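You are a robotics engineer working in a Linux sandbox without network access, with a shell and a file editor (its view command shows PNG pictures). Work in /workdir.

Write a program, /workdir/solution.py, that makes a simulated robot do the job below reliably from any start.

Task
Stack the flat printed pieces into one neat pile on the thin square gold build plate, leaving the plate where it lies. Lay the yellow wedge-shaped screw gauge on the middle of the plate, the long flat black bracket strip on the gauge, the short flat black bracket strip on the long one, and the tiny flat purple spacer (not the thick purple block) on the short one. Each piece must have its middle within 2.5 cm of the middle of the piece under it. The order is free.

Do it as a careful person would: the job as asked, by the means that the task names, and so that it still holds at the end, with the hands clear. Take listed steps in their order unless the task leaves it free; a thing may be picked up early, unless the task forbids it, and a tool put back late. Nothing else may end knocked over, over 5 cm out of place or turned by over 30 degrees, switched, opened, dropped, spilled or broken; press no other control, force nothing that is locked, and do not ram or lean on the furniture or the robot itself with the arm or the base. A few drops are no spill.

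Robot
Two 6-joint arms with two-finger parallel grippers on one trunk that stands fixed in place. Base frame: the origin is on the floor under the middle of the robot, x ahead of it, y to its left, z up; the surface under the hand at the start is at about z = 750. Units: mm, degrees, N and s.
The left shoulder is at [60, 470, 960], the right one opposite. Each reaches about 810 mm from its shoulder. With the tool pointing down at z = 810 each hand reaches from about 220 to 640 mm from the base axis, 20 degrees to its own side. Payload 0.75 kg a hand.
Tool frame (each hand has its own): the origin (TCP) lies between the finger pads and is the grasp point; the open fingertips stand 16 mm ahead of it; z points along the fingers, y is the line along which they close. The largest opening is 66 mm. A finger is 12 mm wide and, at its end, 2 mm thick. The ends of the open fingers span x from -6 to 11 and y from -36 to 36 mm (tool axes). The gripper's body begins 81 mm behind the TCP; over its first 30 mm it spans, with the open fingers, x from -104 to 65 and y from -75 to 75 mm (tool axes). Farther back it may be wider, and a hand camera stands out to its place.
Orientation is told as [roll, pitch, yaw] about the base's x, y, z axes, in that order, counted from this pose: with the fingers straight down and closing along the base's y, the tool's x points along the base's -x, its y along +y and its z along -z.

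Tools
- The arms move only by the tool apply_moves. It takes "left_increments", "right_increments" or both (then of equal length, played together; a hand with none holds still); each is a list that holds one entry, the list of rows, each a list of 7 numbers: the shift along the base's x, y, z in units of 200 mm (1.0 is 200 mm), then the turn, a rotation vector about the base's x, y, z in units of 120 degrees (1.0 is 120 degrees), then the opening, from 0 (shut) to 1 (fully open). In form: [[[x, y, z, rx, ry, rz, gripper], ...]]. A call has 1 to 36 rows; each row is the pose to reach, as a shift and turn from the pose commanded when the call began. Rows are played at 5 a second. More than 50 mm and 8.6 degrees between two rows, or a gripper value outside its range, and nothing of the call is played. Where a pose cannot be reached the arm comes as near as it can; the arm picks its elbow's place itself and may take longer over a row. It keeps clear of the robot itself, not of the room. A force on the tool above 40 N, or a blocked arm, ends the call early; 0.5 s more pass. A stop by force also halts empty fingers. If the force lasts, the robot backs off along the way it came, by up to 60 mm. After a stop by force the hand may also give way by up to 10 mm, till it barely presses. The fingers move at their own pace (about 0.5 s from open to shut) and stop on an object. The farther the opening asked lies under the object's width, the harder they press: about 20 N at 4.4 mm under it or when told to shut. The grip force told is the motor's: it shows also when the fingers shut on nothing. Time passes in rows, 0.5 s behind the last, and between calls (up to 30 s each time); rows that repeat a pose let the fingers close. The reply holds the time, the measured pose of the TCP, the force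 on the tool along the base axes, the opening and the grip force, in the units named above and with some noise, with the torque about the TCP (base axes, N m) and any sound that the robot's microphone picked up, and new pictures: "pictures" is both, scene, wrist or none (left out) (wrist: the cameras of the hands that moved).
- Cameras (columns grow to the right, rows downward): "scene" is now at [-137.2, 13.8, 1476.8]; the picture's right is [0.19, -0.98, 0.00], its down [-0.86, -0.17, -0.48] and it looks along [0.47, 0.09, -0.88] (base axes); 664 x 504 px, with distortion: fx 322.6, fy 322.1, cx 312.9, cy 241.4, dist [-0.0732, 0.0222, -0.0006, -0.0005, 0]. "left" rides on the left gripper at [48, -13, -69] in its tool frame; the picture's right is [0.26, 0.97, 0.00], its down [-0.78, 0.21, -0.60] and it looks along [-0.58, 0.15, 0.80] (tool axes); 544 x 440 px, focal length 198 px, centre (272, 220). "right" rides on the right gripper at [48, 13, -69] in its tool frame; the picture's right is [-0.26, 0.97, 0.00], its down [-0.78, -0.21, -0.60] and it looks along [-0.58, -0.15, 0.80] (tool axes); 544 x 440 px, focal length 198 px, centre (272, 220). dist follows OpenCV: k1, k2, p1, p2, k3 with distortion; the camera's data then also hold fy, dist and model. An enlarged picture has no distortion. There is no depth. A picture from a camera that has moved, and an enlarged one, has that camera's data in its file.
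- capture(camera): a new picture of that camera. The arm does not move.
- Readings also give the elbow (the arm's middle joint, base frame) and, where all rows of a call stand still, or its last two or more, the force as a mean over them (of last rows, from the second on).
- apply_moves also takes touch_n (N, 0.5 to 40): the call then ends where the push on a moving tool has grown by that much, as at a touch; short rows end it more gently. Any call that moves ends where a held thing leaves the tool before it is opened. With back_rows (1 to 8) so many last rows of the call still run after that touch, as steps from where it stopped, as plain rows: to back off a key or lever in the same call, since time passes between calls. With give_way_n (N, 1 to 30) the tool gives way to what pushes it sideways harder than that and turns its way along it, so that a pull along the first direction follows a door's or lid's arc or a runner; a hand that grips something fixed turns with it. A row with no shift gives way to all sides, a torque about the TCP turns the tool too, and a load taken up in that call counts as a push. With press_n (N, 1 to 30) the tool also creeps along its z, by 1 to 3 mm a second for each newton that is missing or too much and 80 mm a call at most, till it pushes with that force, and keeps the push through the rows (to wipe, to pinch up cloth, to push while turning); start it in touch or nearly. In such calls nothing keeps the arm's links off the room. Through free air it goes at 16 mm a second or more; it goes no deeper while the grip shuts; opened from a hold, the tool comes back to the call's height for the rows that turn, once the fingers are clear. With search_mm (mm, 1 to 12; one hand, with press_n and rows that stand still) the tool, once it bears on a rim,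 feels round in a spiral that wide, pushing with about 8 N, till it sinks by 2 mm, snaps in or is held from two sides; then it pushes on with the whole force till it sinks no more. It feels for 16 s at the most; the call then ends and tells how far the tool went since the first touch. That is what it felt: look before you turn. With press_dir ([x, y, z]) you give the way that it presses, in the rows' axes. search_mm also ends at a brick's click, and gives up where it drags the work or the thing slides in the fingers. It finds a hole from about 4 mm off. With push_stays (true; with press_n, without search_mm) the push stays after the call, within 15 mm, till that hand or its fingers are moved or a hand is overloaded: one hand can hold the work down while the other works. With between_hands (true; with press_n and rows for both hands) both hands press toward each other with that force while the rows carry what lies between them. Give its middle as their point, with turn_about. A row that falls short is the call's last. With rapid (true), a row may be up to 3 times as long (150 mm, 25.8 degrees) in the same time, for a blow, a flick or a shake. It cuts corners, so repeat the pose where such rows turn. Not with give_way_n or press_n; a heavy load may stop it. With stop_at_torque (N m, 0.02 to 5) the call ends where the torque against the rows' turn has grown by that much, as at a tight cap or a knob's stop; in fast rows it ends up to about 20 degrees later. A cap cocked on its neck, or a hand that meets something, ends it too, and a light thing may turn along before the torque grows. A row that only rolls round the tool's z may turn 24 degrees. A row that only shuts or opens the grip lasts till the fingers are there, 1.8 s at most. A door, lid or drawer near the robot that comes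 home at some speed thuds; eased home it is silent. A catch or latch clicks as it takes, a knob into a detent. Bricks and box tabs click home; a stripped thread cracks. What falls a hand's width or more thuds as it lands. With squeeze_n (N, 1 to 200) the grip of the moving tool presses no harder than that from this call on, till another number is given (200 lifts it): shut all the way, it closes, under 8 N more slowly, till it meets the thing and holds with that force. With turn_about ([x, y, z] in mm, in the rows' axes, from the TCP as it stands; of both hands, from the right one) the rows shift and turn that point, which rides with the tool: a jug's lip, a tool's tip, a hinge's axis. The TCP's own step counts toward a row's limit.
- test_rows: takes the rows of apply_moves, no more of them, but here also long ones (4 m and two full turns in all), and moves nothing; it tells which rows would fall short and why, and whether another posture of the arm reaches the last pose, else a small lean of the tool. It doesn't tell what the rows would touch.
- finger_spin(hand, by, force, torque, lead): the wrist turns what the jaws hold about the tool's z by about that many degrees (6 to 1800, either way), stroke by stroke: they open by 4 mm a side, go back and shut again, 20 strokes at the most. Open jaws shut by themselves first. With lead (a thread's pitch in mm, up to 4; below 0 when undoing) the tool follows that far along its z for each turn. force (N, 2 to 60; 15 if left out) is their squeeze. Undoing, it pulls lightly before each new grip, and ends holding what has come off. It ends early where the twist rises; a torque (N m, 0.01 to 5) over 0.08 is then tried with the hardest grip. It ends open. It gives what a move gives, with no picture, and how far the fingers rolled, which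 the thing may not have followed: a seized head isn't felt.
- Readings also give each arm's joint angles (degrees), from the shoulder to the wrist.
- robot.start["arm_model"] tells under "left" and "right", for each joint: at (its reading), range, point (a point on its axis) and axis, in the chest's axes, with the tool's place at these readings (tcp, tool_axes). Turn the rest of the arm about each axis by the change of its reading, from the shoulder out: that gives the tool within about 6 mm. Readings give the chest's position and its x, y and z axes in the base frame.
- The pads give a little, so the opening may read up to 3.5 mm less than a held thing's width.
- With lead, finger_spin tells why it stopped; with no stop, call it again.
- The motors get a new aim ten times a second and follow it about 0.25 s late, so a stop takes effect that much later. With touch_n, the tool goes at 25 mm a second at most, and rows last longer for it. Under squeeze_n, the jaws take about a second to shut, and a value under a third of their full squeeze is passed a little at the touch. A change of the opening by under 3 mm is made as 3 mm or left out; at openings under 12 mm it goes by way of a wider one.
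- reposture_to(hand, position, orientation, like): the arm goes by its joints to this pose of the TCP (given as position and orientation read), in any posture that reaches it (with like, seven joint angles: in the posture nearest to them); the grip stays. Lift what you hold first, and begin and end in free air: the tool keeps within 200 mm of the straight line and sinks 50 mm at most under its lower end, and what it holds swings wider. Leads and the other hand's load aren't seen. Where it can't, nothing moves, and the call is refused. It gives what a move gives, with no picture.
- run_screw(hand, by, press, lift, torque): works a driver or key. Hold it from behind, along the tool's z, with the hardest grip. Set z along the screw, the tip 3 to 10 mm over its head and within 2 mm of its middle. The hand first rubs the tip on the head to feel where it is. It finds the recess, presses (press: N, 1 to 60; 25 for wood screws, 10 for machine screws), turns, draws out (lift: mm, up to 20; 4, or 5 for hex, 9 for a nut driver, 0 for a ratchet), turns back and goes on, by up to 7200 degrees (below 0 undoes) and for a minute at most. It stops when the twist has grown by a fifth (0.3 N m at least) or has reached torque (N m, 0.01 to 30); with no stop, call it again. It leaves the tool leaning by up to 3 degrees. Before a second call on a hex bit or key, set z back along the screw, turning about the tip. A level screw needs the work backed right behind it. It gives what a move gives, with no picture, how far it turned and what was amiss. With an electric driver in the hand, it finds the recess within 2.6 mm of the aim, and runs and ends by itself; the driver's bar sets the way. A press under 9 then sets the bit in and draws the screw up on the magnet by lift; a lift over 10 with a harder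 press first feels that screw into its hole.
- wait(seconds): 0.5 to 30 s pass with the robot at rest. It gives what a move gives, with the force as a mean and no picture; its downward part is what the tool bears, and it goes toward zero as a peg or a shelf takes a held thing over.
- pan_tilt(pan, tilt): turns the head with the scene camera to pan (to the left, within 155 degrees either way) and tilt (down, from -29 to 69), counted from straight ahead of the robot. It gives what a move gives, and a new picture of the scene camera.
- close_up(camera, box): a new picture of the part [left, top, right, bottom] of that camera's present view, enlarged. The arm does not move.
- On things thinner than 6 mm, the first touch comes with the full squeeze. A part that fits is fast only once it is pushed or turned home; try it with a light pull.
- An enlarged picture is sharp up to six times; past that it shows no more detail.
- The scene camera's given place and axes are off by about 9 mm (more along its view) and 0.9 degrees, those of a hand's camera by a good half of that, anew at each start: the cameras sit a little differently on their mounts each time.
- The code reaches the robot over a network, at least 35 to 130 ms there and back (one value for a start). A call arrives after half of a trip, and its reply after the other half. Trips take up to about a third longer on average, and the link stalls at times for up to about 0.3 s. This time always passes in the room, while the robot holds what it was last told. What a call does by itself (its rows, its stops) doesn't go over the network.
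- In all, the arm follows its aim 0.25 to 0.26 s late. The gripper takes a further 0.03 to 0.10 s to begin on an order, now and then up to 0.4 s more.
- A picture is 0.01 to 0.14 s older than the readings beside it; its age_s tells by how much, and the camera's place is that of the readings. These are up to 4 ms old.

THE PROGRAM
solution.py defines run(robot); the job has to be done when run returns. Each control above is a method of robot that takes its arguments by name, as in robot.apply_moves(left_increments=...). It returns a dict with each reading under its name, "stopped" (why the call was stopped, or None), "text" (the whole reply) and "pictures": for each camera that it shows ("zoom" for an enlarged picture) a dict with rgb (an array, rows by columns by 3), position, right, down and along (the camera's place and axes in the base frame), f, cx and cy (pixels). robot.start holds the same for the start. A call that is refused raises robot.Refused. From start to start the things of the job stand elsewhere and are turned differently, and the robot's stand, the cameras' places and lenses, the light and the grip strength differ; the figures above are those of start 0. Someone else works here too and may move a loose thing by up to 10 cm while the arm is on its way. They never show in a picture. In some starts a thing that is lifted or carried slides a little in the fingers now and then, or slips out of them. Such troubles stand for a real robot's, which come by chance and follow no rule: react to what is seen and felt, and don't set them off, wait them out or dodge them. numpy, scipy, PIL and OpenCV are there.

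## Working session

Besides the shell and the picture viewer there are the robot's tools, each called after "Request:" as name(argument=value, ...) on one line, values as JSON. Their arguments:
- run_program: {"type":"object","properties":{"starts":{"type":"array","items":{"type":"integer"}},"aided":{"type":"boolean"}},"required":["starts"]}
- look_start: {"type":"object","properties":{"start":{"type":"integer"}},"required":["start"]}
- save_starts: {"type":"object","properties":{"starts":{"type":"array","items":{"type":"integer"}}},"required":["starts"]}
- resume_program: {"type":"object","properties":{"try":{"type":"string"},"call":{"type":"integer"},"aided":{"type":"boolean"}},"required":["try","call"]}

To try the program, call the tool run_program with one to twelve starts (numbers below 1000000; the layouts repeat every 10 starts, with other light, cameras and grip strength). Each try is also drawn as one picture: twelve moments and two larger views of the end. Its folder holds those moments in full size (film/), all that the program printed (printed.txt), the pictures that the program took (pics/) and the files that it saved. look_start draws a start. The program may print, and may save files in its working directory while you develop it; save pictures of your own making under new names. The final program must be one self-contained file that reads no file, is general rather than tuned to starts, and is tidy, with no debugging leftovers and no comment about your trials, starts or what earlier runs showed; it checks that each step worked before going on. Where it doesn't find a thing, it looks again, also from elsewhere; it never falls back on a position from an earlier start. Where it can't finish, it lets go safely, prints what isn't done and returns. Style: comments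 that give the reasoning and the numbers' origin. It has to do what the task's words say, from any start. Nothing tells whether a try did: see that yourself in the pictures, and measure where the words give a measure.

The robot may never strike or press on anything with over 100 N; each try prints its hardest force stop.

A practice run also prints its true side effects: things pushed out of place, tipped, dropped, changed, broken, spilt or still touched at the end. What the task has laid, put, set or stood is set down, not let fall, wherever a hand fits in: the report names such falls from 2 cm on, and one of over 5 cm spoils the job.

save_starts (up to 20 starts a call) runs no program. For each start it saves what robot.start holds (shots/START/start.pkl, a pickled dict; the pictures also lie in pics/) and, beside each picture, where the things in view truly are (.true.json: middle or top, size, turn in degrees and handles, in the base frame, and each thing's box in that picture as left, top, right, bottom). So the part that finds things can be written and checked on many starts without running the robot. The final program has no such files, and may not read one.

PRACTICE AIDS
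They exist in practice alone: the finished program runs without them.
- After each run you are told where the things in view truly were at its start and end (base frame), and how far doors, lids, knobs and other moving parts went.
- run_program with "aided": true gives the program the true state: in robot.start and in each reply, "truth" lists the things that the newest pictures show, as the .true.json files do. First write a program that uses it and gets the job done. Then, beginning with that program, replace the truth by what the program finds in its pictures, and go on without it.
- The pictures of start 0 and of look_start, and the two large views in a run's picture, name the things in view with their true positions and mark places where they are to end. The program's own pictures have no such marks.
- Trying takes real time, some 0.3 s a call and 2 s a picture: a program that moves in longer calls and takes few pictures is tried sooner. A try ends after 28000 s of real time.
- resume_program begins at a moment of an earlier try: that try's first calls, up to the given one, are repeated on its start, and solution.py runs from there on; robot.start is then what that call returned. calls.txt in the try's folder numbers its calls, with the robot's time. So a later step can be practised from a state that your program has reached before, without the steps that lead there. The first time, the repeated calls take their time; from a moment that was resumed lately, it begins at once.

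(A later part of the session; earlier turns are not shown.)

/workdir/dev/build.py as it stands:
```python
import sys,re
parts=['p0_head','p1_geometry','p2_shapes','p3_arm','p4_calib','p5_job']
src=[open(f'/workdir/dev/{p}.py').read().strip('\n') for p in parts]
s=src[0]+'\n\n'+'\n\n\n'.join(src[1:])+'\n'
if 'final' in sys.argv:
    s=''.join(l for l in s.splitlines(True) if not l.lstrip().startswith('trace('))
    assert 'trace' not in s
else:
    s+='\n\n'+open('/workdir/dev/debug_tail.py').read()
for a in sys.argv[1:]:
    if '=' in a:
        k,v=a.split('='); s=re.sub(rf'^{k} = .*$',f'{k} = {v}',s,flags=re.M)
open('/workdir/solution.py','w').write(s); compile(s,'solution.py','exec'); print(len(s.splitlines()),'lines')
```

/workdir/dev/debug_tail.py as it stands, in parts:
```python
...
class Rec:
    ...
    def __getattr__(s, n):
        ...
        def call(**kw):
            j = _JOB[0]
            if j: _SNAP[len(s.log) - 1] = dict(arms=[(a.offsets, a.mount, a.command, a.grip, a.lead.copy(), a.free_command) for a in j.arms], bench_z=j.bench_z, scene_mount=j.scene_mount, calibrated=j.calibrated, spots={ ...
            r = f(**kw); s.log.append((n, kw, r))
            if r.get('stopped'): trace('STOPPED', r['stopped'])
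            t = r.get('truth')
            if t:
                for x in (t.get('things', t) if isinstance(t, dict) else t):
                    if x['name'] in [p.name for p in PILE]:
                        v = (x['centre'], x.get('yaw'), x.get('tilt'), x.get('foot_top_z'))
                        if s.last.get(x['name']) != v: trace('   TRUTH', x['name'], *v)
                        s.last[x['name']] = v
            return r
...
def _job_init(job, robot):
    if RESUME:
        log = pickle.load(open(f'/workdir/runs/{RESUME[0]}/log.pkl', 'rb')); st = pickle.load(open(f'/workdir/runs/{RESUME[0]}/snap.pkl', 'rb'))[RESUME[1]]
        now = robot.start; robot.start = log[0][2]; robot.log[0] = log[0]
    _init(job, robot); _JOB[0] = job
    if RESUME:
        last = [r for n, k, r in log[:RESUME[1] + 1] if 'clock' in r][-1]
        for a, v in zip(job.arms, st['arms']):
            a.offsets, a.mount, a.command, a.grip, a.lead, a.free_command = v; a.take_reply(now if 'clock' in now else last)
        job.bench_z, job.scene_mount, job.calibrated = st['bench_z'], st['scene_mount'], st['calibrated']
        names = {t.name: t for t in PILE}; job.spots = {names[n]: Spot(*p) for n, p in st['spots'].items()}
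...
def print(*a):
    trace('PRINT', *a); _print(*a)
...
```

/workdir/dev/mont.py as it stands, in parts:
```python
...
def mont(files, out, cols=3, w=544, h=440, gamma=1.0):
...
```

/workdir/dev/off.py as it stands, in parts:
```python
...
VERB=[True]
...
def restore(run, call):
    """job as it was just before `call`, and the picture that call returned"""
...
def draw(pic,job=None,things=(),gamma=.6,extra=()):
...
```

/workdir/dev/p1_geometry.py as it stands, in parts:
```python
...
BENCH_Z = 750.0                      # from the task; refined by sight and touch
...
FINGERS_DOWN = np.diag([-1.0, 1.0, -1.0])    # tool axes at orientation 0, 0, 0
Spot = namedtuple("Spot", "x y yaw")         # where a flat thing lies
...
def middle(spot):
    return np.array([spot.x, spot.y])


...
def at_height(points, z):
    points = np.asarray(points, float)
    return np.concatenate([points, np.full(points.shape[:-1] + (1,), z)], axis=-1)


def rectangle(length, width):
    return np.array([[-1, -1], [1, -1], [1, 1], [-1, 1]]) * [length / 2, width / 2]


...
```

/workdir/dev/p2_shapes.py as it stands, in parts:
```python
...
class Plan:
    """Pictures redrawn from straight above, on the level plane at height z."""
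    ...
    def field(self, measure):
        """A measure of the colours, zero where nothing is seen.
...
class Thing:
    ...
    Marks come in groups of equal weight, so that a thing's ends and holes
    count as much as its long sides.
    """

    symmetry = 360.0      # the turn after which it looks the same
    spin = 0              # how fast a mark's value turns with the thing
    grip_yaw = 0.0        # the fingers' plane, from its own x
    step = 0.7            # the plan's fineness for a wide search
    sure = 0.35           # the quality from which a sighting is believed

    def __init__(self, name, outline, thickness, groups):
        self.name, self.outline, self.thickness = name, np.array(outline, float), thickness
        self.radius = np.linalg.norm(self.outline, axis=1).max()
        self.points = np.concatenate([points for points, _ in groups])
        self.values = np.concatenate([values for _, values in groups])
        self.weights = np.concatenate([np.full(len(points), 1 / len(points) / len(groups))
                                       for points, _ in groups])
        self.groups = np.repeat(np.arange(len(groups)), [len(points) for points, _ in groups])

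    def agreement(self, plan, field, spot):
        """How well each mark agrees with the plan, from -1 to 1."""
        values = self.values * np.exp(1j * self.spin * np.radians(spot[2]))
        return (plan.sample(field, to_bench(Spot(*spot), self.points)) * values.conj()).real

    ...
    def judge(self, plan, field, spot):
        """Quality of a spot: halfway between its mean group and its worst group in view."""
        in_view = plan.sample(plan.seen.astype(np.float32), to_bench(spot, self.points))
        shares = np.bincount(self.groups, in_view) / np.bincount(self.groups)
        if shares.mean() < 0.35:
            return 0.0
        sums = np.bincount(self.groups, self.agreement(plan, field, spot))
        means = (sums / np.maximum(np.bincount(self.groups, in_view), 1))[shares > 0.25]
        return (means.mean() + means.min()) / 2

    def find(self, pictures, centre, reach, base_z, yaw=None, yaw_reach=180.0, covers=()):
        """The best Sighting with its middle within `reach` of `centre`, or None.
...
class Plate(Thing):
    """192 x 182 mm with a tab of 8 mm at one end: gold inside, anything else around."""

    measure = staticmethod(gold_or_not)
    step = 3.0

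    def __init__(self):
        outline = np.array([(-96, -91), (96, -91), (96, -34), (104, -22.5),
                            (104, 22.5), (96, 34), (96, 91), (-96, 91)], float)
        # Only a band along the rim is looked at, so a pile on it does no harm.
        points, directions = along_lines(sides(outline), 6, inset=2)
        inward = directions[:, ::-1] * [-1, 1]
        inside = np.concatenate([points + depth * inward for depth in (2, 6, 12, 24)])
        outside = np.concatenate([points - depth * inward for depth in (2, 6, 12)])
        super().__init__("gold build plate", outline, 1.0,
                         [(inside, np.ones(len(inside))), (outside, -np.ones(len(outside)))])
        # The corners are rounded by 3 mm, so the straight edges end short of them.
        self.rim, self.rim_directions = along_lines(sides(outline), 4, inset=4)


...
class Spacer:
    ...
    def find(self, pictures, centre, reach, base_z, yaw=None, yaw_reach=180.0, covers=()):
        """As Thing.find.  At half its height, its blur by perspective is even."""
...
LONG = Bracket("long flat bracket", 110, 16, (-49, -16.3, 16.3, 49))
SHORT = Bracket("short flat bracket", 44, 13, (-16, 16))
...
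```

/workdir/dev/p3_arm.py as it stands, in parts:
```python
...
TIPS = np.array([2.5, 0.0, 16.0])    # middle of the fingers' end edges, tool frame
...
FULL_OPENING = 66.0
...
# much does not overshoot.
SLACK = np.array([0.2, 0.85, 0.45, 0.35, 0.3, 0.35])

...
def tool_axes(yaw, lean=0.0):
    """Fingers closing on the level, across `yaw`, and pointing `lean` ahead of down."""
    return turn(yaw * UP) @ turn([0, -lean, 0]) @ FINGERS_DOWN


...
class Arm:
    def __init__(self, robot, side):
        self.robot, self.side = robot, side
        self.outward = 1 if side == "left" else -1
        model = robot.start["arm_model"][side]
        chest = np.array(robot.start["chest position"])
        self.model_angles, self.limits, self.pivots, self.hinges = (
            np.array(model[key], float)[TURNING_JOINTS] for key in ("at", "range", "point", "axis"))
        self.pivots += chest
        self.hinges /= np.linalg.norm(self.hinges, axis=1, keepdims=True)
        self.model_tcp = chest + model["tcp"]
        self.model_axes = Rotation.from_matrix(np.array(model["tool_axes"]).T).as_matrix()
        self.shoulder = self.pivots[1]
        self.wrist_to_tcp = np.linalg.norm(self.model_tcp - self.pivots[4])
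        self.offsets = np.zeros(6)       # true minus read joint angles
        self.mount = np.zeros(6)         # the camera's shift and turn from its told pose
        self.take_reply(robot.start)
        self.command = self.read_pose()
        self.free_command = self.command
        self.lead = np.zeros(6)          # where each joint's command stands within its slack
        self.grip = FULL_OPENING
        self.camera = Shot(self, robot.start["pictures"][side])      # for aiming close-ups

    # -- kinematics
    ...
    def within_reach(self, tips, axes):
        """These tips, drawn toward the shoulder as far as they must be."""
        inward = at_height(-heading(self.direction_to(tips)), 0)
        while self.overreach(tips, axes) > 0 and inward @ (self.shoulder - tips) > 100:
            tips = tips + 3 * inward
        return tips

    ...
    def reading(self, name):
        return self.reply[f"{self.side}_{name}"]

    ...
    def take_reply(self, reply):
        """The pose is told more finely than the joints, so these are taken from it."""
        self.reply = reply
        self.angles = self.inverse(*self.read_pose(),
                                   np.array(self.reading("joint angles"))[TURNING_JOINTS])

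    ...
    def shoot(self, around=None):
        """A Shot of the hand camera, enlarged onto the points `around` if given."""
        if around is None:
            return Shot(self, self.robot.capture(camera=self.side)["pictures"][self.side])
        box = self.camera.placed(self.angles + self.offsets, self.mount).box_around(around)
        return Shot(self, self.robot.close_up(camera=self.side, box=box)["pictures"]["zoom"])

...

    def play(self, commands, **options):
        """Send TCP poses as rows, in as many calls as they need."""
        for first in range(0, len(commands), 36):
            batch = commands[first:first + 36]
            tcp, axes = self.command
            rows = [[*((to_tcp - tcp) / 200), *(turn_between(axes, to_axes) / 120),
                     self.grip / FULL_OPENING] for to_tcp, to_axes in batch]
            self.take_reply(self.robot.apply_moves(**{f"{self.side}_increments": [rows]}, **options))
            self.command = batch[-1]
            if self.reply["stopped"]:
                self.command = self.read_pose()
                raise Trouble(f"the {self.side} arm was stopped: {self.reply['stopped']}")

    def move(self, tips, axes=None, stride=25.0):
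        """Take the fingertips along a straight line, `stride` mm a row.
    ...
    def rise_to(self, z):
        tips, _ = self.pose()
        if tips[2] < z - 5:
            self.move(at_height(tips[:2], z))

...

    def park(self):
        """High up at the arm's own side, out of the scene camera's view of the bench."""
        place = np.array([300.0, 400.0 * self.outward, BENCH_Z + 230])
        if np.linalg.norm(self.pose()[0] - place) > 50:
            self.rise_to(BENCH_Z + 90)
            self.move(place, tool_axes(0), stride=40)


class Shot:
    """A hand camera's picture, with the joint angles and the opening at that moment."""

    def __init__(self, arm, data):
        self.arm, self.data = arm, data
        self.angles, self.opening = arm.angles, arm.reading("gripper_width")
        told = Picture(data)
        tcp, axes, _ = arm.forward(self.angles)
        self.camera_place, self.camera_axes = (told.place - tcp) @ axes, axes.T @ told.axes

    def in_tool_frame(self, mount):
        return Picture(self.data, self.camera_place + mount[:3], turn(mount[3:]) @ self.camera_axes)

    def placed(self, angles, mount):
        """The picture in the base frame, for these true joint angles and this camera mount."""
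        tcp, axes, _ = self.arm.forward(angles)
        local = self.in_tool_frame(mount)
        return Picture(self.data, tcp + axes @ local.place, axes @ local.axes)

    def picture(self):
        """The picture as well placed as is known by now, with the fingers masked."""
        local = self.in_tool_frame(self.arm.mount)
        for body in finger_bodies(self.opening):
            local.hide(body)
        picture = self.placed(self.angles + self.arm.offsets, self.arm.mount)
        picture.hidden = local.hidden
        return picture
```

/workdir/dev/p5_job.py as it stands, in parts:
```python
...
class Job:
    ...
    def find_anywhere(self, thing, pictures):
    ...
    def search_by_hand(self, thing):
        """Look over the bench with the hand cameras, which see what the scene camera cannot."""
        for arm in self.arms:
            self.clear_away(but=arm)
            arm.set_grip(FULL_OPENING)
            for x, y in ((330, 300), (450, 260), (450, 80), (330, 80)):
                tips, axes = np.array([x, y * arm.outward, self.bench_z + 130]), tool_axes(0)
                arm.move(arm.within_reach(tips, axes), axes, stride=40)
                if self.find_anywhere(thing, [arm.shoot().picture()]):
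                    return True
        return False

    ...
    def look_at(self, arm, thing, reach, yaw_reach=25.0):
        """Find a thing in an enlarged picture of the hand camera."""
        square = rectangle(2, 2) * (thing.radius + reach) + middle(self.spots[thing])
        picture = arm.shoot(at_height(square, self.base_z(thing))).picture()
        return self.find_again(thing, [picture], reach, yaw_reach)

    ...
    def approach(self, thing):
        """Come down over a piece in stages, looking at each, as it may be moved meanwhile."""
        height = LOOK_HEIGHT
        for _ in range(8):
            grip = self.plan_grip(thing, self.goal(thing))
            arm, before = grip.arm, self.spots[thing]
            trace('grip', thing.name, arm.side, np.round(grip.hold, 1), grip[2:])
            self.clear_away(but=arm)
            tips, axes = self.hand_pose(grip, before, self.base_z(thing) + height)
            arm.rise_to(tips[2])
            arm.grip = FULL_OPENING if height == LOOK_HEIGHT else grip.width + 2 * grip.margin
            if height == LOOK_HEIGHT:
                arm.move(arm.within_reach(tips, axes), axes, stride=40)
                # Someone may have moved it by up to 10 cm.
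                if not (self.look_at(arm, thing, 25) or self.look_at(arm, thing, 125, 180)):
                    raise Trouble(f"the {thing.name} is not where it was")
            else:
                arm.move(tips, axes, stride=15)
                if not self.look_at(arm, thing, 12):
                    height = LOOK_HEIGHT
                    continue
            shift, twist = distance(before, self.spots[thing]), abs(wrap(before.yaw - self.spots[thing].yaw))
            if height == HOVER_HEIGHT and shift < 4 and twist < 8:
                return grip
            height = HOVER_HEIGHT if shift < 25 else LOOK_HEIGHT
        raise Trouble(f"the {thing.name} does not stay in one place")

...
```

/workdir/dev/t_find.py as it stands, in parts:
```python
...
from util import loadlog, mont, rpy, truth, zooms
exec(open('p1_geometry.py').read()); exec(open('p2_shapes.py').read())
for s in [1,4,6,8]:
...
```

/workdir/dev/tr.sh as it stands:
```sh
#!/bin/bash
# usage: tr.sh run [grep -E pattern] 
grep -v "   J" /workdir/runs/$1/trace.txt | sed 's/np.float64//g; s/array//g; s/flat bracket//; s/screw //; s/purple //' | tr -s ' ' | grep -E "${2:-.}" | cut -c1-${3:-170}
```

```bash
cd /workdir/dev; python3 - <<'E'
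s=open('p3_arm.py').read()
s=s.replace("SLACK = np.array([0.2, 0.85, 0.45, 0.35, 0.3, 0.35])","SLACK = np.array([0.15, 0.9, 0.45, 0.2, 0.25, 0.3])")
old=s[s.index('    def park('):s.index('class Shot')]
s=s.replace(old,'''    def park(self):
        """High up at the arm's own side, out of the scene camera's view of the bench."""
        if self.parked:
            return
        tcp = np.array([300.0, 400.0 * self.outward, BENCH_Z + 250])
        self.rise_to(BENCH_Z + 90)
        self.move(tcp + FINGERS_DOWN @ TIPS, FINGERS_DOWN)
        # Rows count from the commanded pose, which no reading tells.  This sets it outright.
        self.take_reply(self.robot.reposture_to(hand=self.side, position=tcp.tolist(), orientation=[0, 0, 0],
                                                like=list(self.reading("joint angles"))))
        self.command, self.parked = (tcp, FINGERS_DOWN), True


''')
s=s.replace('''        self.grip = FULL_OPENING
''','''        self.grip = FULL_OPENING
        self.parked = False
''')
s=s.replace('''        for first in range(0, len(commands), 36):
''','''        self.parked = False
        for first in range(0, len(commands), 36):
''')
s=s.replace("def play(self, commands, **options):","def play(self, commands):").replace("[rows]}, **options))","[rows]}))")
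open('p3_arm.py','w').write(s)
s=open('p5_job.py').read()
s=s.replace(", stride=40)",")")
s=s.replace('''                # Someone may have moved it by up to 10 cm.
                if not (self.look_at(arm, thing, 25) or self.look_at(arm, thing, 125, 180)):
''','''                if not self.look_at(arm, thing, 25):
''')
s=s.replace('''            for x, y in ((330, 300), (450, 260), (450, 80), (330, 80)):
                tips, axes = np.array([x, y * arm.outward, self.bench_z + 130]), tool_axes(0)
                arm.move(arm.within_reach(tips, axes), axes)
                if self.find_anywhere(thing, [arm.shoot().picture()]):
''','''            for x, y in ((300, 370), (450, 370), (450, 220), (300, 220), (300, 70), (450, 70)):
                point, axes = np.array([x, y * arm.outward]), tool_axes(0)
                arm.move(arm.within_reach(at_height(point + (30, 0), self.bench_z + 140), axes), axes)
                shot = arm.shoot(at_height(point + rectangle(240, 240), self.bench_z))
                if self.find_anywhere(thing, [shot.picture()]):
''')
open('p5_job.py','w').write(s)
s=open('p2_shapes.py').read()
s=s.replace('''    sure = 0.35           # the quality from which a sighting is believed
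''','''    sure = 0.35           # the quality from which a sighting is believed
    least_in_view = 0.35  # the share of its marks that must be seen
''')
s=s.replace('''        if shares.mean() < 0.35:
''','''        if shares.mean() < self.least_in_view:
''').replace("[shares > 0.25]","[shares > 0.7 * self.least_in_view]")
s=s.replace('''    step = 3.0

''','''    step = 3.0
    least_in_view = 0.12  # a hand just over it sees little of the rim

''')
open('p2_shapes.py','w').write(s)
s=open('debug_tail.py').read()
s=s.replace("a.lead.copy(), a.free_command)","a.lead.copy(), a.free_command, a.parked)").replace("a.lead, a.free_command = v","a.lead, a.free_command, a.parked = v")
open('debug_tail.py','w').write(s)
E
python3 build.py ATTEMPTS=4
```

```text
1356 lines
```

Request:
run_program(starts=[0,5], aided=true)

```text
start 0: the program ran to its end; ended at 435 s after 201 calls; force stops 0; side effects: none; picture: runs/009_start0/film.png
truly, at the start (base frame, mm): screw gauge middle [270.0, 208.0, 751.0], turned -90.0 degrees; gold build plate middle [323.0, -11.0, 751.0], turned 148.0 degrees; long flat bracket middle [283.0, -177.0, 751.0], turned 0.0 degrees; short flat bracket middle [390.0, 284.0, 751.0], turned 0.0 degrees; purple spacer middle [260.0, -290.0, 753.0], turned -50.0 degrees; sanding block middle [520.0, 170.0, 765.0], turned -86.0 degrees; kitchen scale tare button middle [511.0, -208.0, 769.0], slid to -0.0 (shut 0.0, open 2.0); brass brush middle [547.0, 320.0, 756.0], turned -5.0 degrees; sponge middle [520.0, 20.0, 766.0]; kitchen scale middle [595.0, -150.0, 759.0], turned -88.0 degrees; pliers middle [487.0, -372.0, 758.0], turned -86.0 degrees; short hex key middle [663.0, 218.0, 751.0], turned -102.0 degrees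; press handle middle [621.0, -370.0, 954.0], slid to -0.0 (shut 0.0, open 58.0); lab beaker middle [670.0, 90.0, 797.0], turned -90.0 degrees; iron's lead middle [669.0, -326.0, 972.0]; long hex key middle [709.0, 264.0, 751.0], turned -65.0 degrees
truly, at the end (base frame, mm): screw gauge middle [331.0, -8.0, 753.0], turned -42.0 degrees; gold build plate middle [323.0, -10.0, 751.0], turned 148.0 degrees; long flat bracket middle [321.0, -18.0, 755.0], turned -33.0 degrees; short flat bracket middle [390.0, 284.0, 751.0], turned 0.0 degrees; purple spacer middle [260.0, -290.0, 753.0], turned -50.0 degrees; pliers middle [487.0, -372.0, 758.0], turned -86.0 degrees; press handle middle [621.0, -370.0, 954.0], slid to -0.0 (shut 0.0, open 58.0); kitchen scale middle [595.0, -150.0, 759.0], turned -88.0 degrees; large brass insert middle [550.0, -510.0, 772.0], slid to 0.0 (shut 0.0, open 6.0); printed block middle [550.0, -510.0, 760.0], turned -90.0 degrees; insert press switch middle [672.0, -411.0, 792.0], turned to -12.0 degrees (shut -12.0, open 12.0); iron's lead middle [669.0, -326.0, 972.0]; failed print middle [640.0, -512.0, 756.0], turned -115.0 degrees; printed block middle [550.0, -590.0, 760.0], turned -90.0 degrees; sponge middle [520.0, 20.0, 766.0]; glue stick middle [495.0, -640.0, 798.0], turned -90.0 degrees
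truly, parts that move: kitchen scale tare button slides from 0 (shut) to 2 (open) mm: -0 at the start, -0 to -0 on the way, -0 at the end; press handle slides from 0 (shut) to 58 (open) mm: -0 at the start, -0 to -0 on the way, -0 at the end; insert press switch turns from -12 (shut) to 12 (open) degrees: -12 at the start, -12 to -12 on the way, -12 at the end; large brass insert slides from 0 (shut) to 6 (open) mm: 0 at the start, 0 to 0 on the way, 0 at the end
Taking a new look: the right arm was stopped: stopped in row 3 (right hand): the held thing left the tool; the commanded pose is now the measured one.
Taking a new look: the screw gauge is not to be seen.
Taking a new look: the screw gauge is not to be seen.
Taking a new look: the screw gauge is not where it was.
Not done: still to be laid are screw gauge, long flat bracket, short flat bracket, purple spacer

start 5: the program ran to its end; ended at 373 s after 265 calls; force stops 0; side effects: none; picture: runs/009_start5/film.png
truly, at the start (base frame, mm): screw gauge middle [396.0, 195.0, 751.0], turned -90.0 degrees; gold build plate middle [352.0, 0.0, 751.0], turned -87.0 degrees; long flat bracket middle [326.0, -318.0, 751.0], turned 0.0 degrees; short flat bracket middle [398.0, 125.0, 751.0], turned 0.0 degrees; purple spacer middle [384.0, -156.0, 753.0], turned 1.0 degrees; sanding block middle [520.0, 120.0, 765.0], turned -86.0 degrees; sponge middle [520.0, -30.0, 766.0]; kitchen scale tare button middle [511.0, -258.0, 769.0], slid to -0.0 (shut 0.0, open 2.0); kitchen scale middle [595.0, -200.0, 759.0], turned -88.0 degrees; brass brush middle [547.0, 270.0, 756.0], turned -5.0 degrees; pliers middle [487.0, -422.0, 758.0], turned -86.0 degrees; press handle middle [621.0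, -420.0, 954.0], slid to -0.0 (shut 0.0, open 58.0); lab beaker middle [670.0, 40.0, 797.0], turned -90.0 degrees; iron's lead middle [669.0, -376.0, 972.0]; short hex key middle [663.0, 168.0, 751.0], turned -102.0 degrees; printed cup middle [690.0, -60.0, 785.0], turned -90.0 degrees
truly, at the end (base frame, mm): screw gauge middle [360.0, 13.0, 753.0], turned -5.0 degrees; gold build plate middle [352.0, 3.0, 751.0], turned -87.0 degrees; long flat bracket middle [360.0, 3.0, 755.0], turned 4.0 degrees; short flat bracket middle [357.0, 2.0, 758.0], turned 4.0 degrees; purple spacer middle [360.0, 2.0, 763.0], turned 4.0 degrees; sponge middle [520.0, -30.0, 766.0]; kitchen scale middle [595.0, -200.0, 759.0], turned -88.0 degrees; kitchen scale tare button middle [511.0, -258.0, 769.0], slid to -0.0 (shut 0.0, open 2.0); sanding block middle [520.0, 120.0, 765.0], turned -86.0 degrees; printed cup middle [690.0, -60.0, 785.0], turned -90.0 degrees; lab beaker middle [670.0, 40.0, 797.0], turned -90.0 degrees; lid middle [750.0, -180.0, 913.0], turned -90.0 degrees; alcohol bottle middle [750.0, -180.0, 834.0], turned -90.0 degrees; pliers middle [487.0, -422.0, 758.0], turned -86.0 degrees; iron's lead middle [669.0, -376.0, 972.0]; press handle middle [621.0, -420.0, 954.0], slid to -0.0 (shut 0.0, open 58.0)
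truly, parts that move: kitchen scale tare button slides from 0 (shut) to 2 (open) mm: -0 at the start, -0 to -0 on the way, -0 at the end; press handle slides from 0 (shut) to 58 (open) mm: -0 at the start, -0 to -0 on the way, -0 at the end; insert press switch turns from -12 (shut) to 12 (open) degrees: -12 at the start, -12 to -12 on the way, -12 at the end; second left parts cabinet drawer slides from 0 (shut) to 125 (open) mm: 0 at the start, 0 to 0 on the way, 0 at the end; third left parts cabinet drawer slides from 0 (shut) to 125 (open) mm: 0 at the start, 0 to 0 on the way, 0 at the end; large brass insert slides from 0 (shut) to 6 (open) mm: 0 at the start, 0 to 0 on the way, 0 at the end
Taking a new look: the long flat bracket does not lie in the middle of the screw gauge.
Taking a new look: the short flat bracket is not to be seen.
Taking a new look: the short flat bracket is not to be seen.
Not done: still to be laid are short flat bracket, purple spacer
```

```bash
cd /workdir; dev/tr.sh 009_start5 "again|anywhere|shut|in hand|eased|opened|risen|PRINT|STOP|hold|real" 140 | sed -n 1,90p
```

```text
[41] again gold build plate 12 [ 363.3 -0.2 -177.2] 748.3 -> (([ 363.4, -0.1, -177.2]), (0.97))
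[41] anywhere gauge (([395. , 188.5, -89.8]), (0.63))
[41] anywhere long (([ 332.5, -317.6, -0.2]), (0.89))
[41] anywhere short (([406.1, 124.7, -0.4]), (0.85))
[41] anywhere spacer (([ 391. , -156.2, 180. ]), 0.88)
[43] again gauge 25 [395. 188.5 -89.8] 748.3 -> (([391.7, 195. , -89.6]), (0.9))
[45] again gauge 12 [391.7 195. -89.6] 748.3 -> (([391.3, 195.3, -89.6]), (0.96))
[54] shut 28.7 28.4 [ 0.1 -0.1 -0.4]
[55] hold 28.7 [391.5 195.6 774.9]
[56] hold 28.1 [370.6 32.4 775.6]
[57] in hand (([ 2.3, 1.2, -4.4]), (0.65))
[57] again gold build plate 15 [ 363.4 -0.1 -177.2] 748.3 -> (([ 365.7, 1.2, -177.4]), (0.97))
[72] eased [ 1. -1.4 -0.5] 28.1
[73] opened [ 1.3 -2.2 -0.7]
[74] risen [-0.5 1.8 3.3]
[76] again gauge 15 [365.7 1.2 -6.4] 749.3 -> (([366. , 1.7, -4.7]), (0.76))
[81] again long 25 [ 332.5 -317.6 -0.2] 748.3 -> (([ 333.1, -319. , 0. ]), (0.76))
[83] again long 12 [ 333.1 -319. 0. ] 748.3 -> (([ 333.7, -319.4, -0. ]), (0.72))
[91] shut 14.8 27.7 [ 1.5 -0.6 1. ]
[92] hold 14.8 [ 332. -318.5 775.5]
[93] hold 14.8 [376.5 -32.1 770.9]
[94] in hand (([-2. , -0.9, -0.1]), (0.48))
[94] again gauge 15 [366. 1.7 -4.7] 749.3 -> (([366.6, -0.1, -4.8]), (0.79))
[106] eased [ 1.4 1.5 -0.9] 14.8
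[107] opened [ 1.4 1.5 -0.9]
[108] risen [-1. -1. 6.5]
[110] again long 15 [366.6 -0.1 4.2] 752.3 -> None
[110] PRINT Taking a new look: the long does not lie in the middle of the gauge.
[121] again long 12 [366.6 -0.1 4.2] 752.3 -> (([367.5, 3. , 3.4]), (0.45))
[121] again gauge 12 [366.6 -0.1 -4.8] 749.3 -> (([365.9, -0. , -4.3]), (0.55))
[121] again spacer 12 [ 391. -156.2 180. ] 748.3 -> (([ 390.9, -156.4, 180.7]), 0.87)
[121] again short 12 [406.1 124.7 -0.4] 748.3 -> (([406.1, 124.6, -0. ]), (0.78))
[121] again gold build plate 12 [ 365.7 1.2 -177.4] 748.3 -> (([ 363.2, 2.8, -177.4]), (0.97))
[123] again short 25 [406.1 124.6 -0. ] 748.3 -> (([405.5, 126.1, -0.4]), (0.86))
[125] again short 12 [405.5 126.1 -0.4] 748.3 -> (([405.9, 126.3, -0.2]), (0.82))
[135] shut 11.9 28.0 [ 1.2 -1.7 -0.6]
[136] hold 11.9 [403.8 127.9 771.7]
[137] hold 11.9 [377. 36.3 780. ]
[138] in hand (([-1.3, 0.4, 0.5]), (0.49))
[138] again long 15 [367.5 3. 3.4] 752.3 -> (([367.7, 4.1, 3.8]), (0.35))
[149] eased [ 0.6 -0.5 -0.4] 11.9
[150] opened [ 0.4 -0.9 -0.1]
[151] risen [-1.3 1.4 8.6]
[153] again short 15 [367.7 4.1 3.8] 754.3 -> (([368. , 3.6, 4.1]), (0.41))
[158] again spacer 25 [ 390.9 -156.4 180.7] 748.3 -> (([ 392. , -157.3, 181.8]), 0.99)
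[160] again spacer 12 [ 392. -157.3 181.8] 748.3 -> (([ 391.7, -157.6, 181.2]), 0.98)
[171] shut 9.0 27.5 [ 1.8 -1.1 -0. ]
[172] hold 9.0 [ 387.3 -159.5 769.1]
[173] hold 9.0 [380.6 -26.4 780.3]
[174] in hand (([4.6, 1.1, 0.9]), 0.76)
[174] again short 15 [368. 3.6 4.1] 754.3 -> (([368.2, 1.4, 4.5]), (0.46))
[185] eased [-2.6 -1.4 0.7] 9.0
[186] opened [-2.4 -1.5 1.6]
[187] risen [-2.2 -0.3 17.9]
[189] again spacer 15 [ 368.2 1.4 -175.5] 756.3 -> (([ 368.6, 0.7, -176.3]), 0.99)
[200] again spacer 12 [ 368.6 0.7 -176.3] 756.3 -> (([ 368.5, 1.6, -176.8]), 0.88)
[200] again short 12 [368.2 1.4 4.5] 754.3 -> None
[200] again long 12 [367.7 4.1 3.8] 752.3 -> (([367.7, 2.6, 3.5]), (0.4))
[200] again gauge 12 [365.9 -0. -4.3] 749.3 -> (([366. , 0.3, -4.5]), (0.59))
[200] again gold build plate 12 [ 363.2 2.8 -177.4] 748.3 -> (([ 362.9, 2.8, -177.4]), (0.96))
[200] anywhere short None
[203] anywhere short None
[205] anywhere short None
[207] anywhere short None
[209] anywhere short None
[211] anywhere short None
[213] anywhere short None
[218] anywhere short None
[220] anywhere short None
[222] anywhere short None
[224] anywhere short None
[226] anywhere short None
[228] anywhere short None
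[228] PRINT Taking a new look: the short is not to be seen.
[237] again spacer 12 [ 368.5 1.6 -176.8] 754.3 -> (([ 369.8, 1.6, -176.8]), 0.88)
[237] again long 12 [367.7 2.6 3.5] 752.3 -> (([367.7, 2.6, 3.5]), (0.43))
[237] again gauge 12 [366. 0.3 -4.5] 749.3 -> (([366. , 0.3, -4.5]), (0.6))
[237] again gold build plate 12 [ 362.9 2.8 -177.4] 748.3 -> (([ 363. , 2.9, -177.3]), (0.96))
[237] anywhere short None
[240] anywhere short None
[242] anywhere short None
[244] anywhere short None
[246] anywhere short None
[248] anywhere short None
[250] anywhere short None
[255] anywhere short None
[257] anywhere short None
[259] anywhere short None
[261] anywhere short None
[263] anywhere short None
```

```bash
cd /workdir; dev/tr.sh 009_start0 "again|anywhere|shut|in hand|eased|opened|risen|PRINT|STOP|hold|real" 140 | grep -v "anywhere gauge None" | sed -n 6,60p
```

```text
[43] again gauge 25 [265.7 203.4 -89.5] 749.0 -> (([263.6, 209.1, -90. ]), (0.88))
[45] again gauge 12 [263.6 209.1 -90. ] 749.0 -> (([263.4, 209.3, -90.3]), (0.89))
[55] shut 29.4 20.1 [ 0.1 -1.8 -0.2]
[56] hold 29.4 [261.9 210.4 776.7]
[57] hold 29.4 [347.6 9.5 772.8]
[58] in hand (([-1.5, 0.3, -0.4]), (0.48))
[58] again gold build plate 15 [324.5 -12.4 57.6] 749.0 -> (([326.5, -12.7, 57. ]), (0.85))
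[70] eased [ 0.3 -2.1 -1.3] 29.4
[71] opened [-0.5 -3.4 -1.2]
[72] risen [-3.2 1.6 6. ]
[74] again gauge 15 [326.5 -12.7 -42. ] 750.0 -> (([325.9, -14.3, -41.9]), (0.6))
[79] again long 25 [ 285.9 -175. -0.2] 749.0 -> (([ 286.6, -175.4, -0.4]), (0.86))
[81] again long 12 [ 286.6 -175.4 -0.4] 749.0 -> (([ 285.9, -176.1, -0.3]), (0.66))
[92] shut 15.0 20.2 [ 0.2 0.5 -0.6]
[93] hold 15.0 [ 282.2 -181.7 773.1]
[94] hold 15.0 [315.9 -51.9 774.1]
[95] in hand None
[95] again gauge 15 [325.9 -14.3 -41.9] 750.0 -> (([326.3, -16.6, -42.7]), (0.89))
[96] STOPPED stopped in row 3 (right hand): the held thing left the tool; the commanded pose is now the measured one
[96] PRINT Taking a new look: the right arm was stopped: stopped in row 3 (right hand): the held thing left the tool; the commanded pose is 
[107] again long 12 [0 0 0] 749.0 -> None
[107] again gauge 12 [326.3 -16.6 -42.7] 750.0 -> None
[107] again spacer 12 [ 262.8 -287.6 130.1] 749.0 -> (([ 262.8, -287.6, 129.9]), 0.89)
[107] again short 12 [395.2 285. -0.4] 749.0 -> (([395.2, 285.1, -0. ]), (0.9))
[107] again gold build plate 12 [326.5 -12.7 57. ] 749.0 -> (([324.7, -12.2, 57.8]), (0.89))
[135] PRINT Taking a new look: the gauge is not to be seen.
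[144] again spacer 12 [ 262.8 -287.6 129.9] 749.0 -> (([ 262.8, -287.6, 129.9]), 0.89)
[144] again short 12 [395.2 285.1 -0. ] 749.0 -> (([395.2, 285.1, -0.1]), (0.9))
[144] again gold build plate 12 [324.7 -12.2 57.8] 749.0 -> (([324.8, -12.1, 57.7]), (0.89))
[172] PRINT Taking a new look: the gauge is not to be seen.
[181] again spacer 12 [ 262.8 -287.6 129.9] 749.0 -> (([ 262.8, -287.6, 130.1]), 0.89)
[181] again short 12 [395.2 285.1 -0.1] 749.0 -> (([395.2, 285.1, -0.2]), (0.9))
[181] again gold build plate 12 [324.8 -12.1 57.7] 749.0 -> (([324.9, -12. , 57.7]), (0.89))
[199] anywhere gauge (([ 415.8, -303.9, 175.9]), (1.0))
[199] anywhere long (([327.6, -16.4, -33.5]), (0.38))
[201] again gauge 25 [ 415.8 -303.9 175.9] 749.0 -> None
[201] PRINT Taking a new look: the gauge is not where it was.
[201] PRINT Not done: still to be laid are gauge, long , short flat bracket, spacer
[201] real time 654 clock 434.4
```

```bash
cd /workdir/dev; cat > /tmp/a.py <<'E'
exec(open('/workdir/dev/off.py').read())
ims=[]
for c in [94,110,138,153,174,189]:
    job,pic,log=restore('009_start5',c); ims.append(draw(pic))
job,pic,log=restore('009_start5',196); ims.append(draw(pic))
job,pic,log=restore('009_start0',95); ims.append(draw(pic))
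job,pic,log=restore('009_start0',103); ims.append(draw(pic))
mont(ims,'/workdir/dev/m.png',3,544,440)
E
python3 /tmp/a.py
```

```text
(no output)
```

View /workdir/dev/m.png

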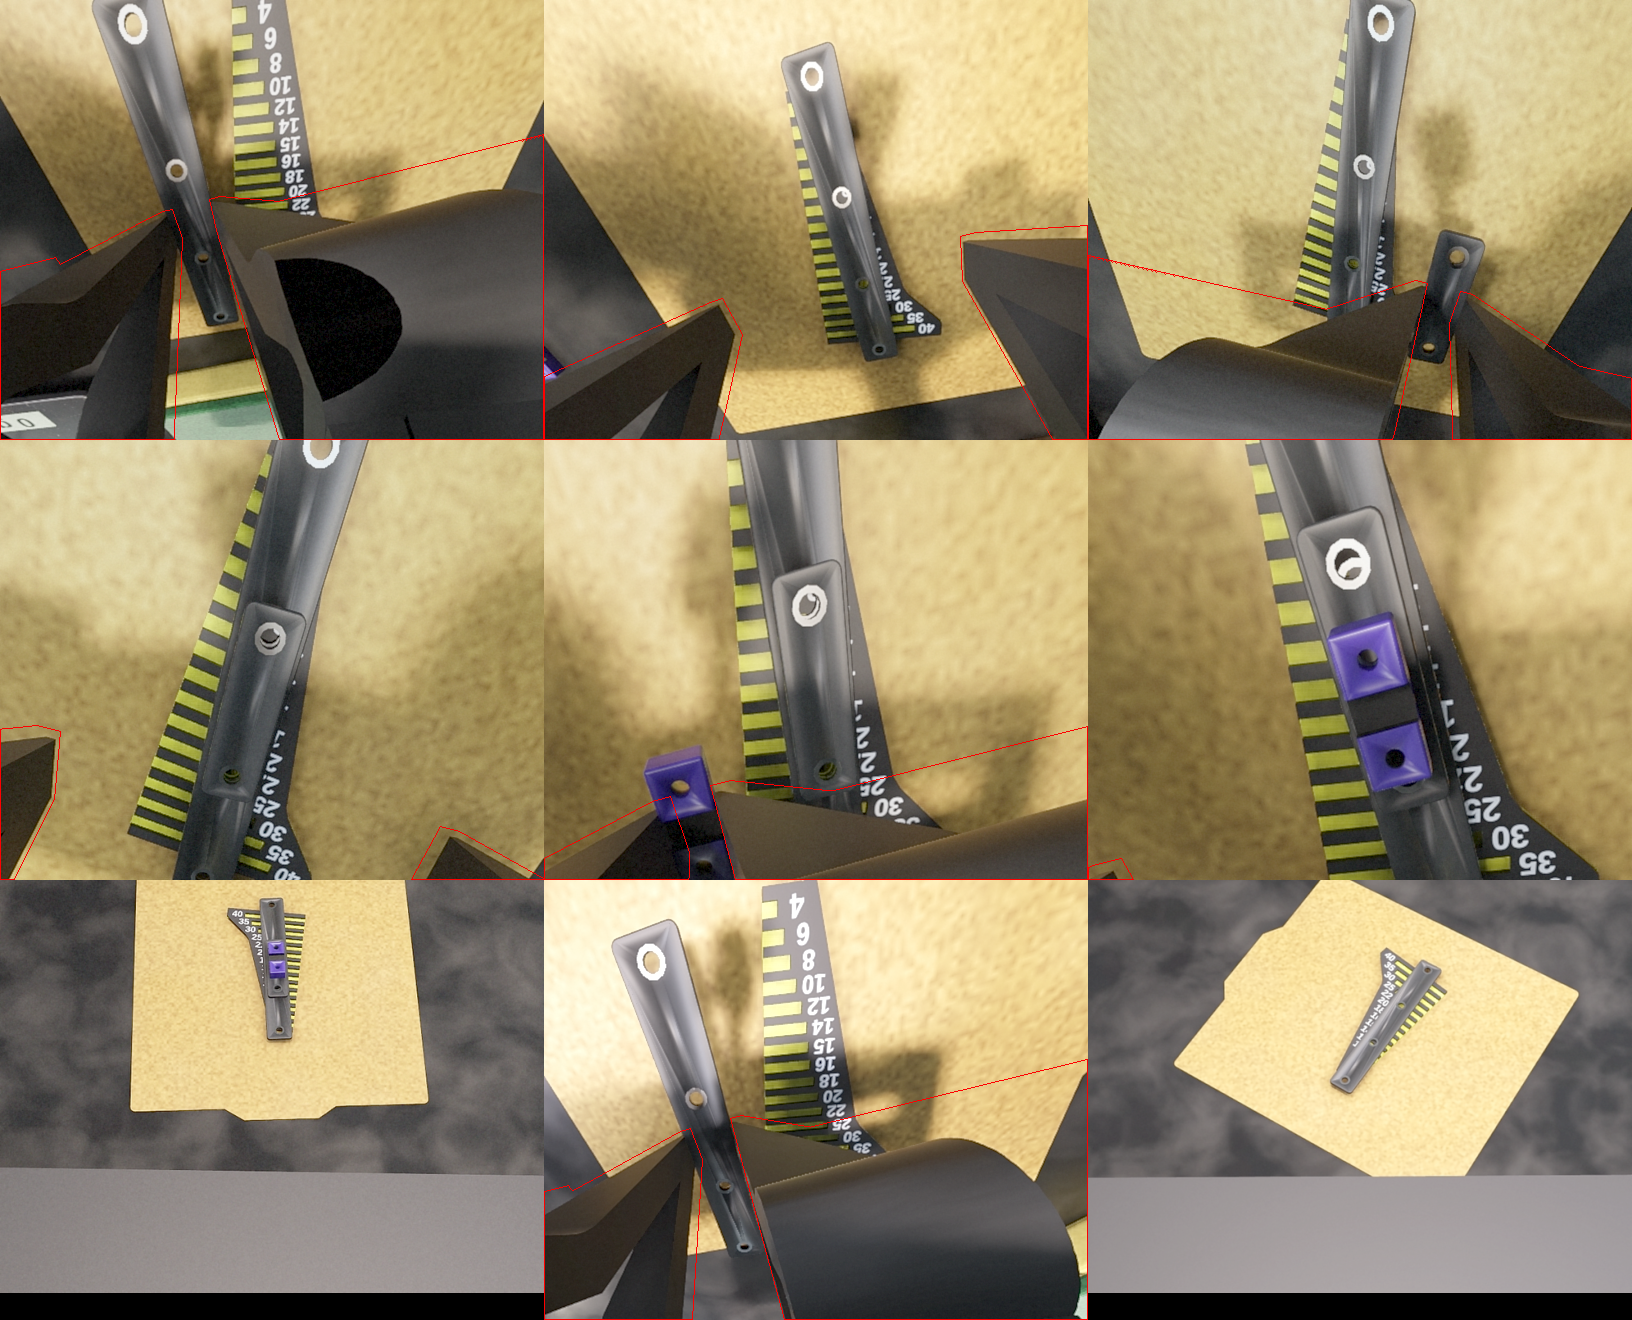

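```bash
cd /workdir; grep -E "^\[(5[89]|6[0-9]|7[0-5])\]" runs/009_start5/trace.txt | grep -v "TRUTH screw" | tr -s ' ' | sed 's/ want.*got/ got/' | cut -c1-150 | tail -24; dev/tr.sh 009_start5 "TRUTH gold"; dev/tr.sh 009_start5 "TRUTH" | grep -E "^\[(7[1-9]|10[5-9]|14[89]|15[0-2]|18[4-8])\]"
```

```text
[63] J l 1 got [ 0.05 0.17 -0.08 -0.37 -0.73 0.19] trail [-0.07 0.57 0.5 0.02 0.47 -0.04]
[63] touch left [0.6 0.1 1.4] 1.36 [-11.7, 18.2, 4.6] [ 0.1 -0.2 -0.1]
[64] J l 1 got [ 0.03 -0.02 0.07 0.25 -0.5 0.05] trail [ 0.05 0.41 0.54 -0.39 0.02 0.14]
[64] touch left [ 0.5 -1.8 1.2] 0.15 [-0.3, 0.2, 4.3] [-0.4 -0.3 0. ]
[65] J l 1 got [-0.04 0.04 -0. 0.1 -0.22 -0.07] trail [ 0.01 0.36 0.52 -0.29 -0.09 0.06]
[65] touch left [ 0.9 -2.3 0.8] 0.38 [2.0, -2.1, 4.8] [-0.6 -0.3 0. ]
[66] J l 1 got [ 0.01 -0. 0.03 0. -0.02 0.01] trail [ 0.02 0.25 0.53 -0.29 -0.01 0.07]
[66] touch left [ 0.8 -2.3 0.7] 0.1 [-3.5, 6.8, 5.6] [-0.6 -0.3 0. ]
[67] J l 1 got [ 0.03 0.16 -0.21 0. 0.04 0.03] trail [ 0.04 0.32 0.31 -0.29 0.14 0.1 ]
[67] touch left [ 0.8 -2.8 0.1] 0.6 [-3.3, 6.2, 5.5] [-0.6 -0.3 0. ]
[68] J l 1 got [-0.05 0.06 -0.01 0.03 0.98 -0.17] trail [0.17 0.27 0.17 0.01 0.11 0.1 ]
[68] touch left [-1. 0.6 -0.4] 0.49 [-13.1, 19.4, 5.5] [ 0.2 0.3 -0.1]
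[69] J l 1 got [-0.01 0.01 0.06 -0.13 -0.92 0.34] trail [0.18 0.23 0.09 0. 0.2 0.09]
[69] touch left [ 1.2 -1.7 -0.8] 0.43 [0.0, -1.0, 7.8] [-0.4 -0.3 0.2]
[70] J l 1 got [-0.01 -0.03 -0.03 -0.03 0.73 -0.61] trail [ 0.16 0.14 -0.02 -0.03 0.08 0.16]
[70] touch left [-0. 0.5 -0.4] -0.44 [-9.6, 13.6, 5.9] [ 0.2 0.1 -0.4]
[71] J l 1 got [-0.03 0.12 -0.2 0.1 -0.09 -0.06] trail [ 0.14 0.16 -0.23 0.06 0.3 0.11]
[71] touch left [ 0.5 -0.5 -0.5] 0.18 [5.8, -10.0, 10.4] [-0. 0. -0.4]
[72] eased [ 1. -1.4 -0.5] 28.1
[73] TRUTH gold build plate [352.0, 3.0, 751.0] -87.0 0 [750.0, 751.0]
[73] opened [ 1.3 -2.2 -0.7]
[74] J l 4 got [-0.01 -0.39 -0.04 -0.15 1.59 0.33] trail [ 0.11 3.23 0.25 0.08 0.11 -0.25]
[74] risen [-0.5 1.8 3.3]
[75] J l 2 got [ 0.01 -4.05 -1.37 -0.17 3.99 0.38] trail [-0.12 3.07 0.07 0.14 0.15 0.03]
[1] TRUTH gold build plate [352.0, 0.0, 751.0] -87.0 0 [750.0, 751.0]
[73] TRUTH gold build plate [352.0, 3.0, 751.0] -87.0 0 [750.0, 751.0]
[71] TRUTH gauge [360.0, 11.0, 753.0] -5.0 1 [751.0, 755.0]
[72] TRUTH gauge [360.0, 10.0, 753.0] -5.0 0 [751.0, 754.0]
[73] TRUTH gauge [360.0, 13.0, 753.0] -5.0 0 [751.0, 754.0]
[73] TRUTH gold build plate [352.0, 3.0, 751.0] -87.0 0 [750.0, 751.0]
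[107] TRUTH long [360.0, 3.0, 755.0] 4.0 0 [754.0, 757.0]
[148] TRUTH short [360.0, 3.0, 758.0] 4.0 0 [756.0, 759.0]
[149] TRUTH short [360.0, 3.0, 758.0] 4.0 0 [757.0, 759.0]
[150] TRUTH long [360.0, 3.0, 755.0] 4.0 0 [754.0, 757.0]
[185] TRUTH long [360.0, 3.0, 755.0] 4.0 0 [754.0, 757.0]
[185] TRUTH short [357.0, 2.0, 758.0] 4.0 0 [757.0, 759.0]
[185] TRUTH spacer [360.0, 2.0, 764.0] 3.0 1 [760.0, 768.0]
[186] TRUTH spacer [360.0, 2.0, 763.0] 4.0 0 [759.0, 766.0]
```

```bash
cd /workdir/dev; df -h /workdir | tail -1; cat > /tmp/a.py <<'E'
exec(open('/workdir/dev/off.py').read()); VERB[0]=False
def fieldim(thing,pics,spot,z,measure):
    plan=Plan(pics,middle(spot),thing.radius+10,z+thing.thickness,0.35)
    f=plan.field(measure)*plan.seen
    hsv=np.stack([(np.angle(f)%(2*np.pi))/2/np.pi*180,np.full(f.shape,255),np.abs(f)*255],-1).astype(np.uint8)
    im=cv2.resize(cv2.cvtColor(hsv,cv2.COLOR_HSV2BGR),(400,400))
    return im
def m2(rgb,shown,step):
    grey = np.sqrt(rgb.mean(axis=-1) + 10)
    detail = cv2.GaussianBlur(grey, (0, 0), 0.8) - cv2.GaussianBlur(grey, (0, 0), 2.5 / step)
    slope = np.gradient(detail, axis=1) + 1j * np.gradient(detail, axis=0)
    grain = 1.5*np.percentile(np.abs(slope[shown]),30) + 1e-3
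    return -slope ** 2 / (np.abs(slope) ** 2 + grain ** 2)
ims=[]
cases=[('009_start5',110,LONG,Spot(367.5,3,4),752.3),('009_start5',153,SHORT,Spot(368,3.6,4),754.3),('009_start5',196,SHORT,Spot(365,1.6,4),754.3),('009_start5',196,LONG,Spot(367.5,3,4),752.3)]
for m in (edge_directions,m2):
  for run,c,t,s,z in cases:
    job,pic,log=restore(run,c); ims.append(fieldim(t,[pic],s,z,m))
    t.measure=m; t.sure=-1
    r=t.find([pic],middle(s),15,z,s.yaw,25)
    plan=Plan([pic],middle(s),t.radius+15,z+t.thickness,0.35); f=plan.field(m)*plan.seen
    print(c,t.name,np.round(r.spot,1),round(r.quality,2),np.bincount(t.groups,t.agreement(plan,f,r.spot))/np.bincount(t.groups))
mont(ims,'/workdir/dev/m.png',4,400,400)
E
python3 /tmp/a.py
```

```text
/dev/vda        252G  2.2G   79G   3% /
110 long flat bracket [367.9   2.3   3.5] 0.25 [0.37 0.04 0.38 0.78 0.74 0.37]
153 short flat bracket [368.3   3.7   3.5] 0.42 [0.42 0.33 0.73 0.8  0.54 0.31]
196 short flat bracket [379.5  10.7  24.2] 0.17 [0.09 0.24 0.29 0.22 0.11 0.62]
196 long flat bracket [367.5   2.7   3.5] 0.41 [0.51 0.76 0.32 0.9  0.3  0.35]
110 long flat bracket [367.5   2.2   3.4] 0.47 [0.37 0.48 0.57 0.61 0.79 0.58]
153 short flat bracket [368.3   3.7   3.5] 0.57 [0.79 0.44 0.94 0.88 0.59 0.49]
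196 short flat bracket [364.6   1.5   3.5] 0.0 [0.65 0.65 0.53 0.96 0.57 0.74]
196 long flat bracket [367.5   2.7   3.4] 0.49 [0.59 0.92 0.38 0.94 0.39 0.41]
```

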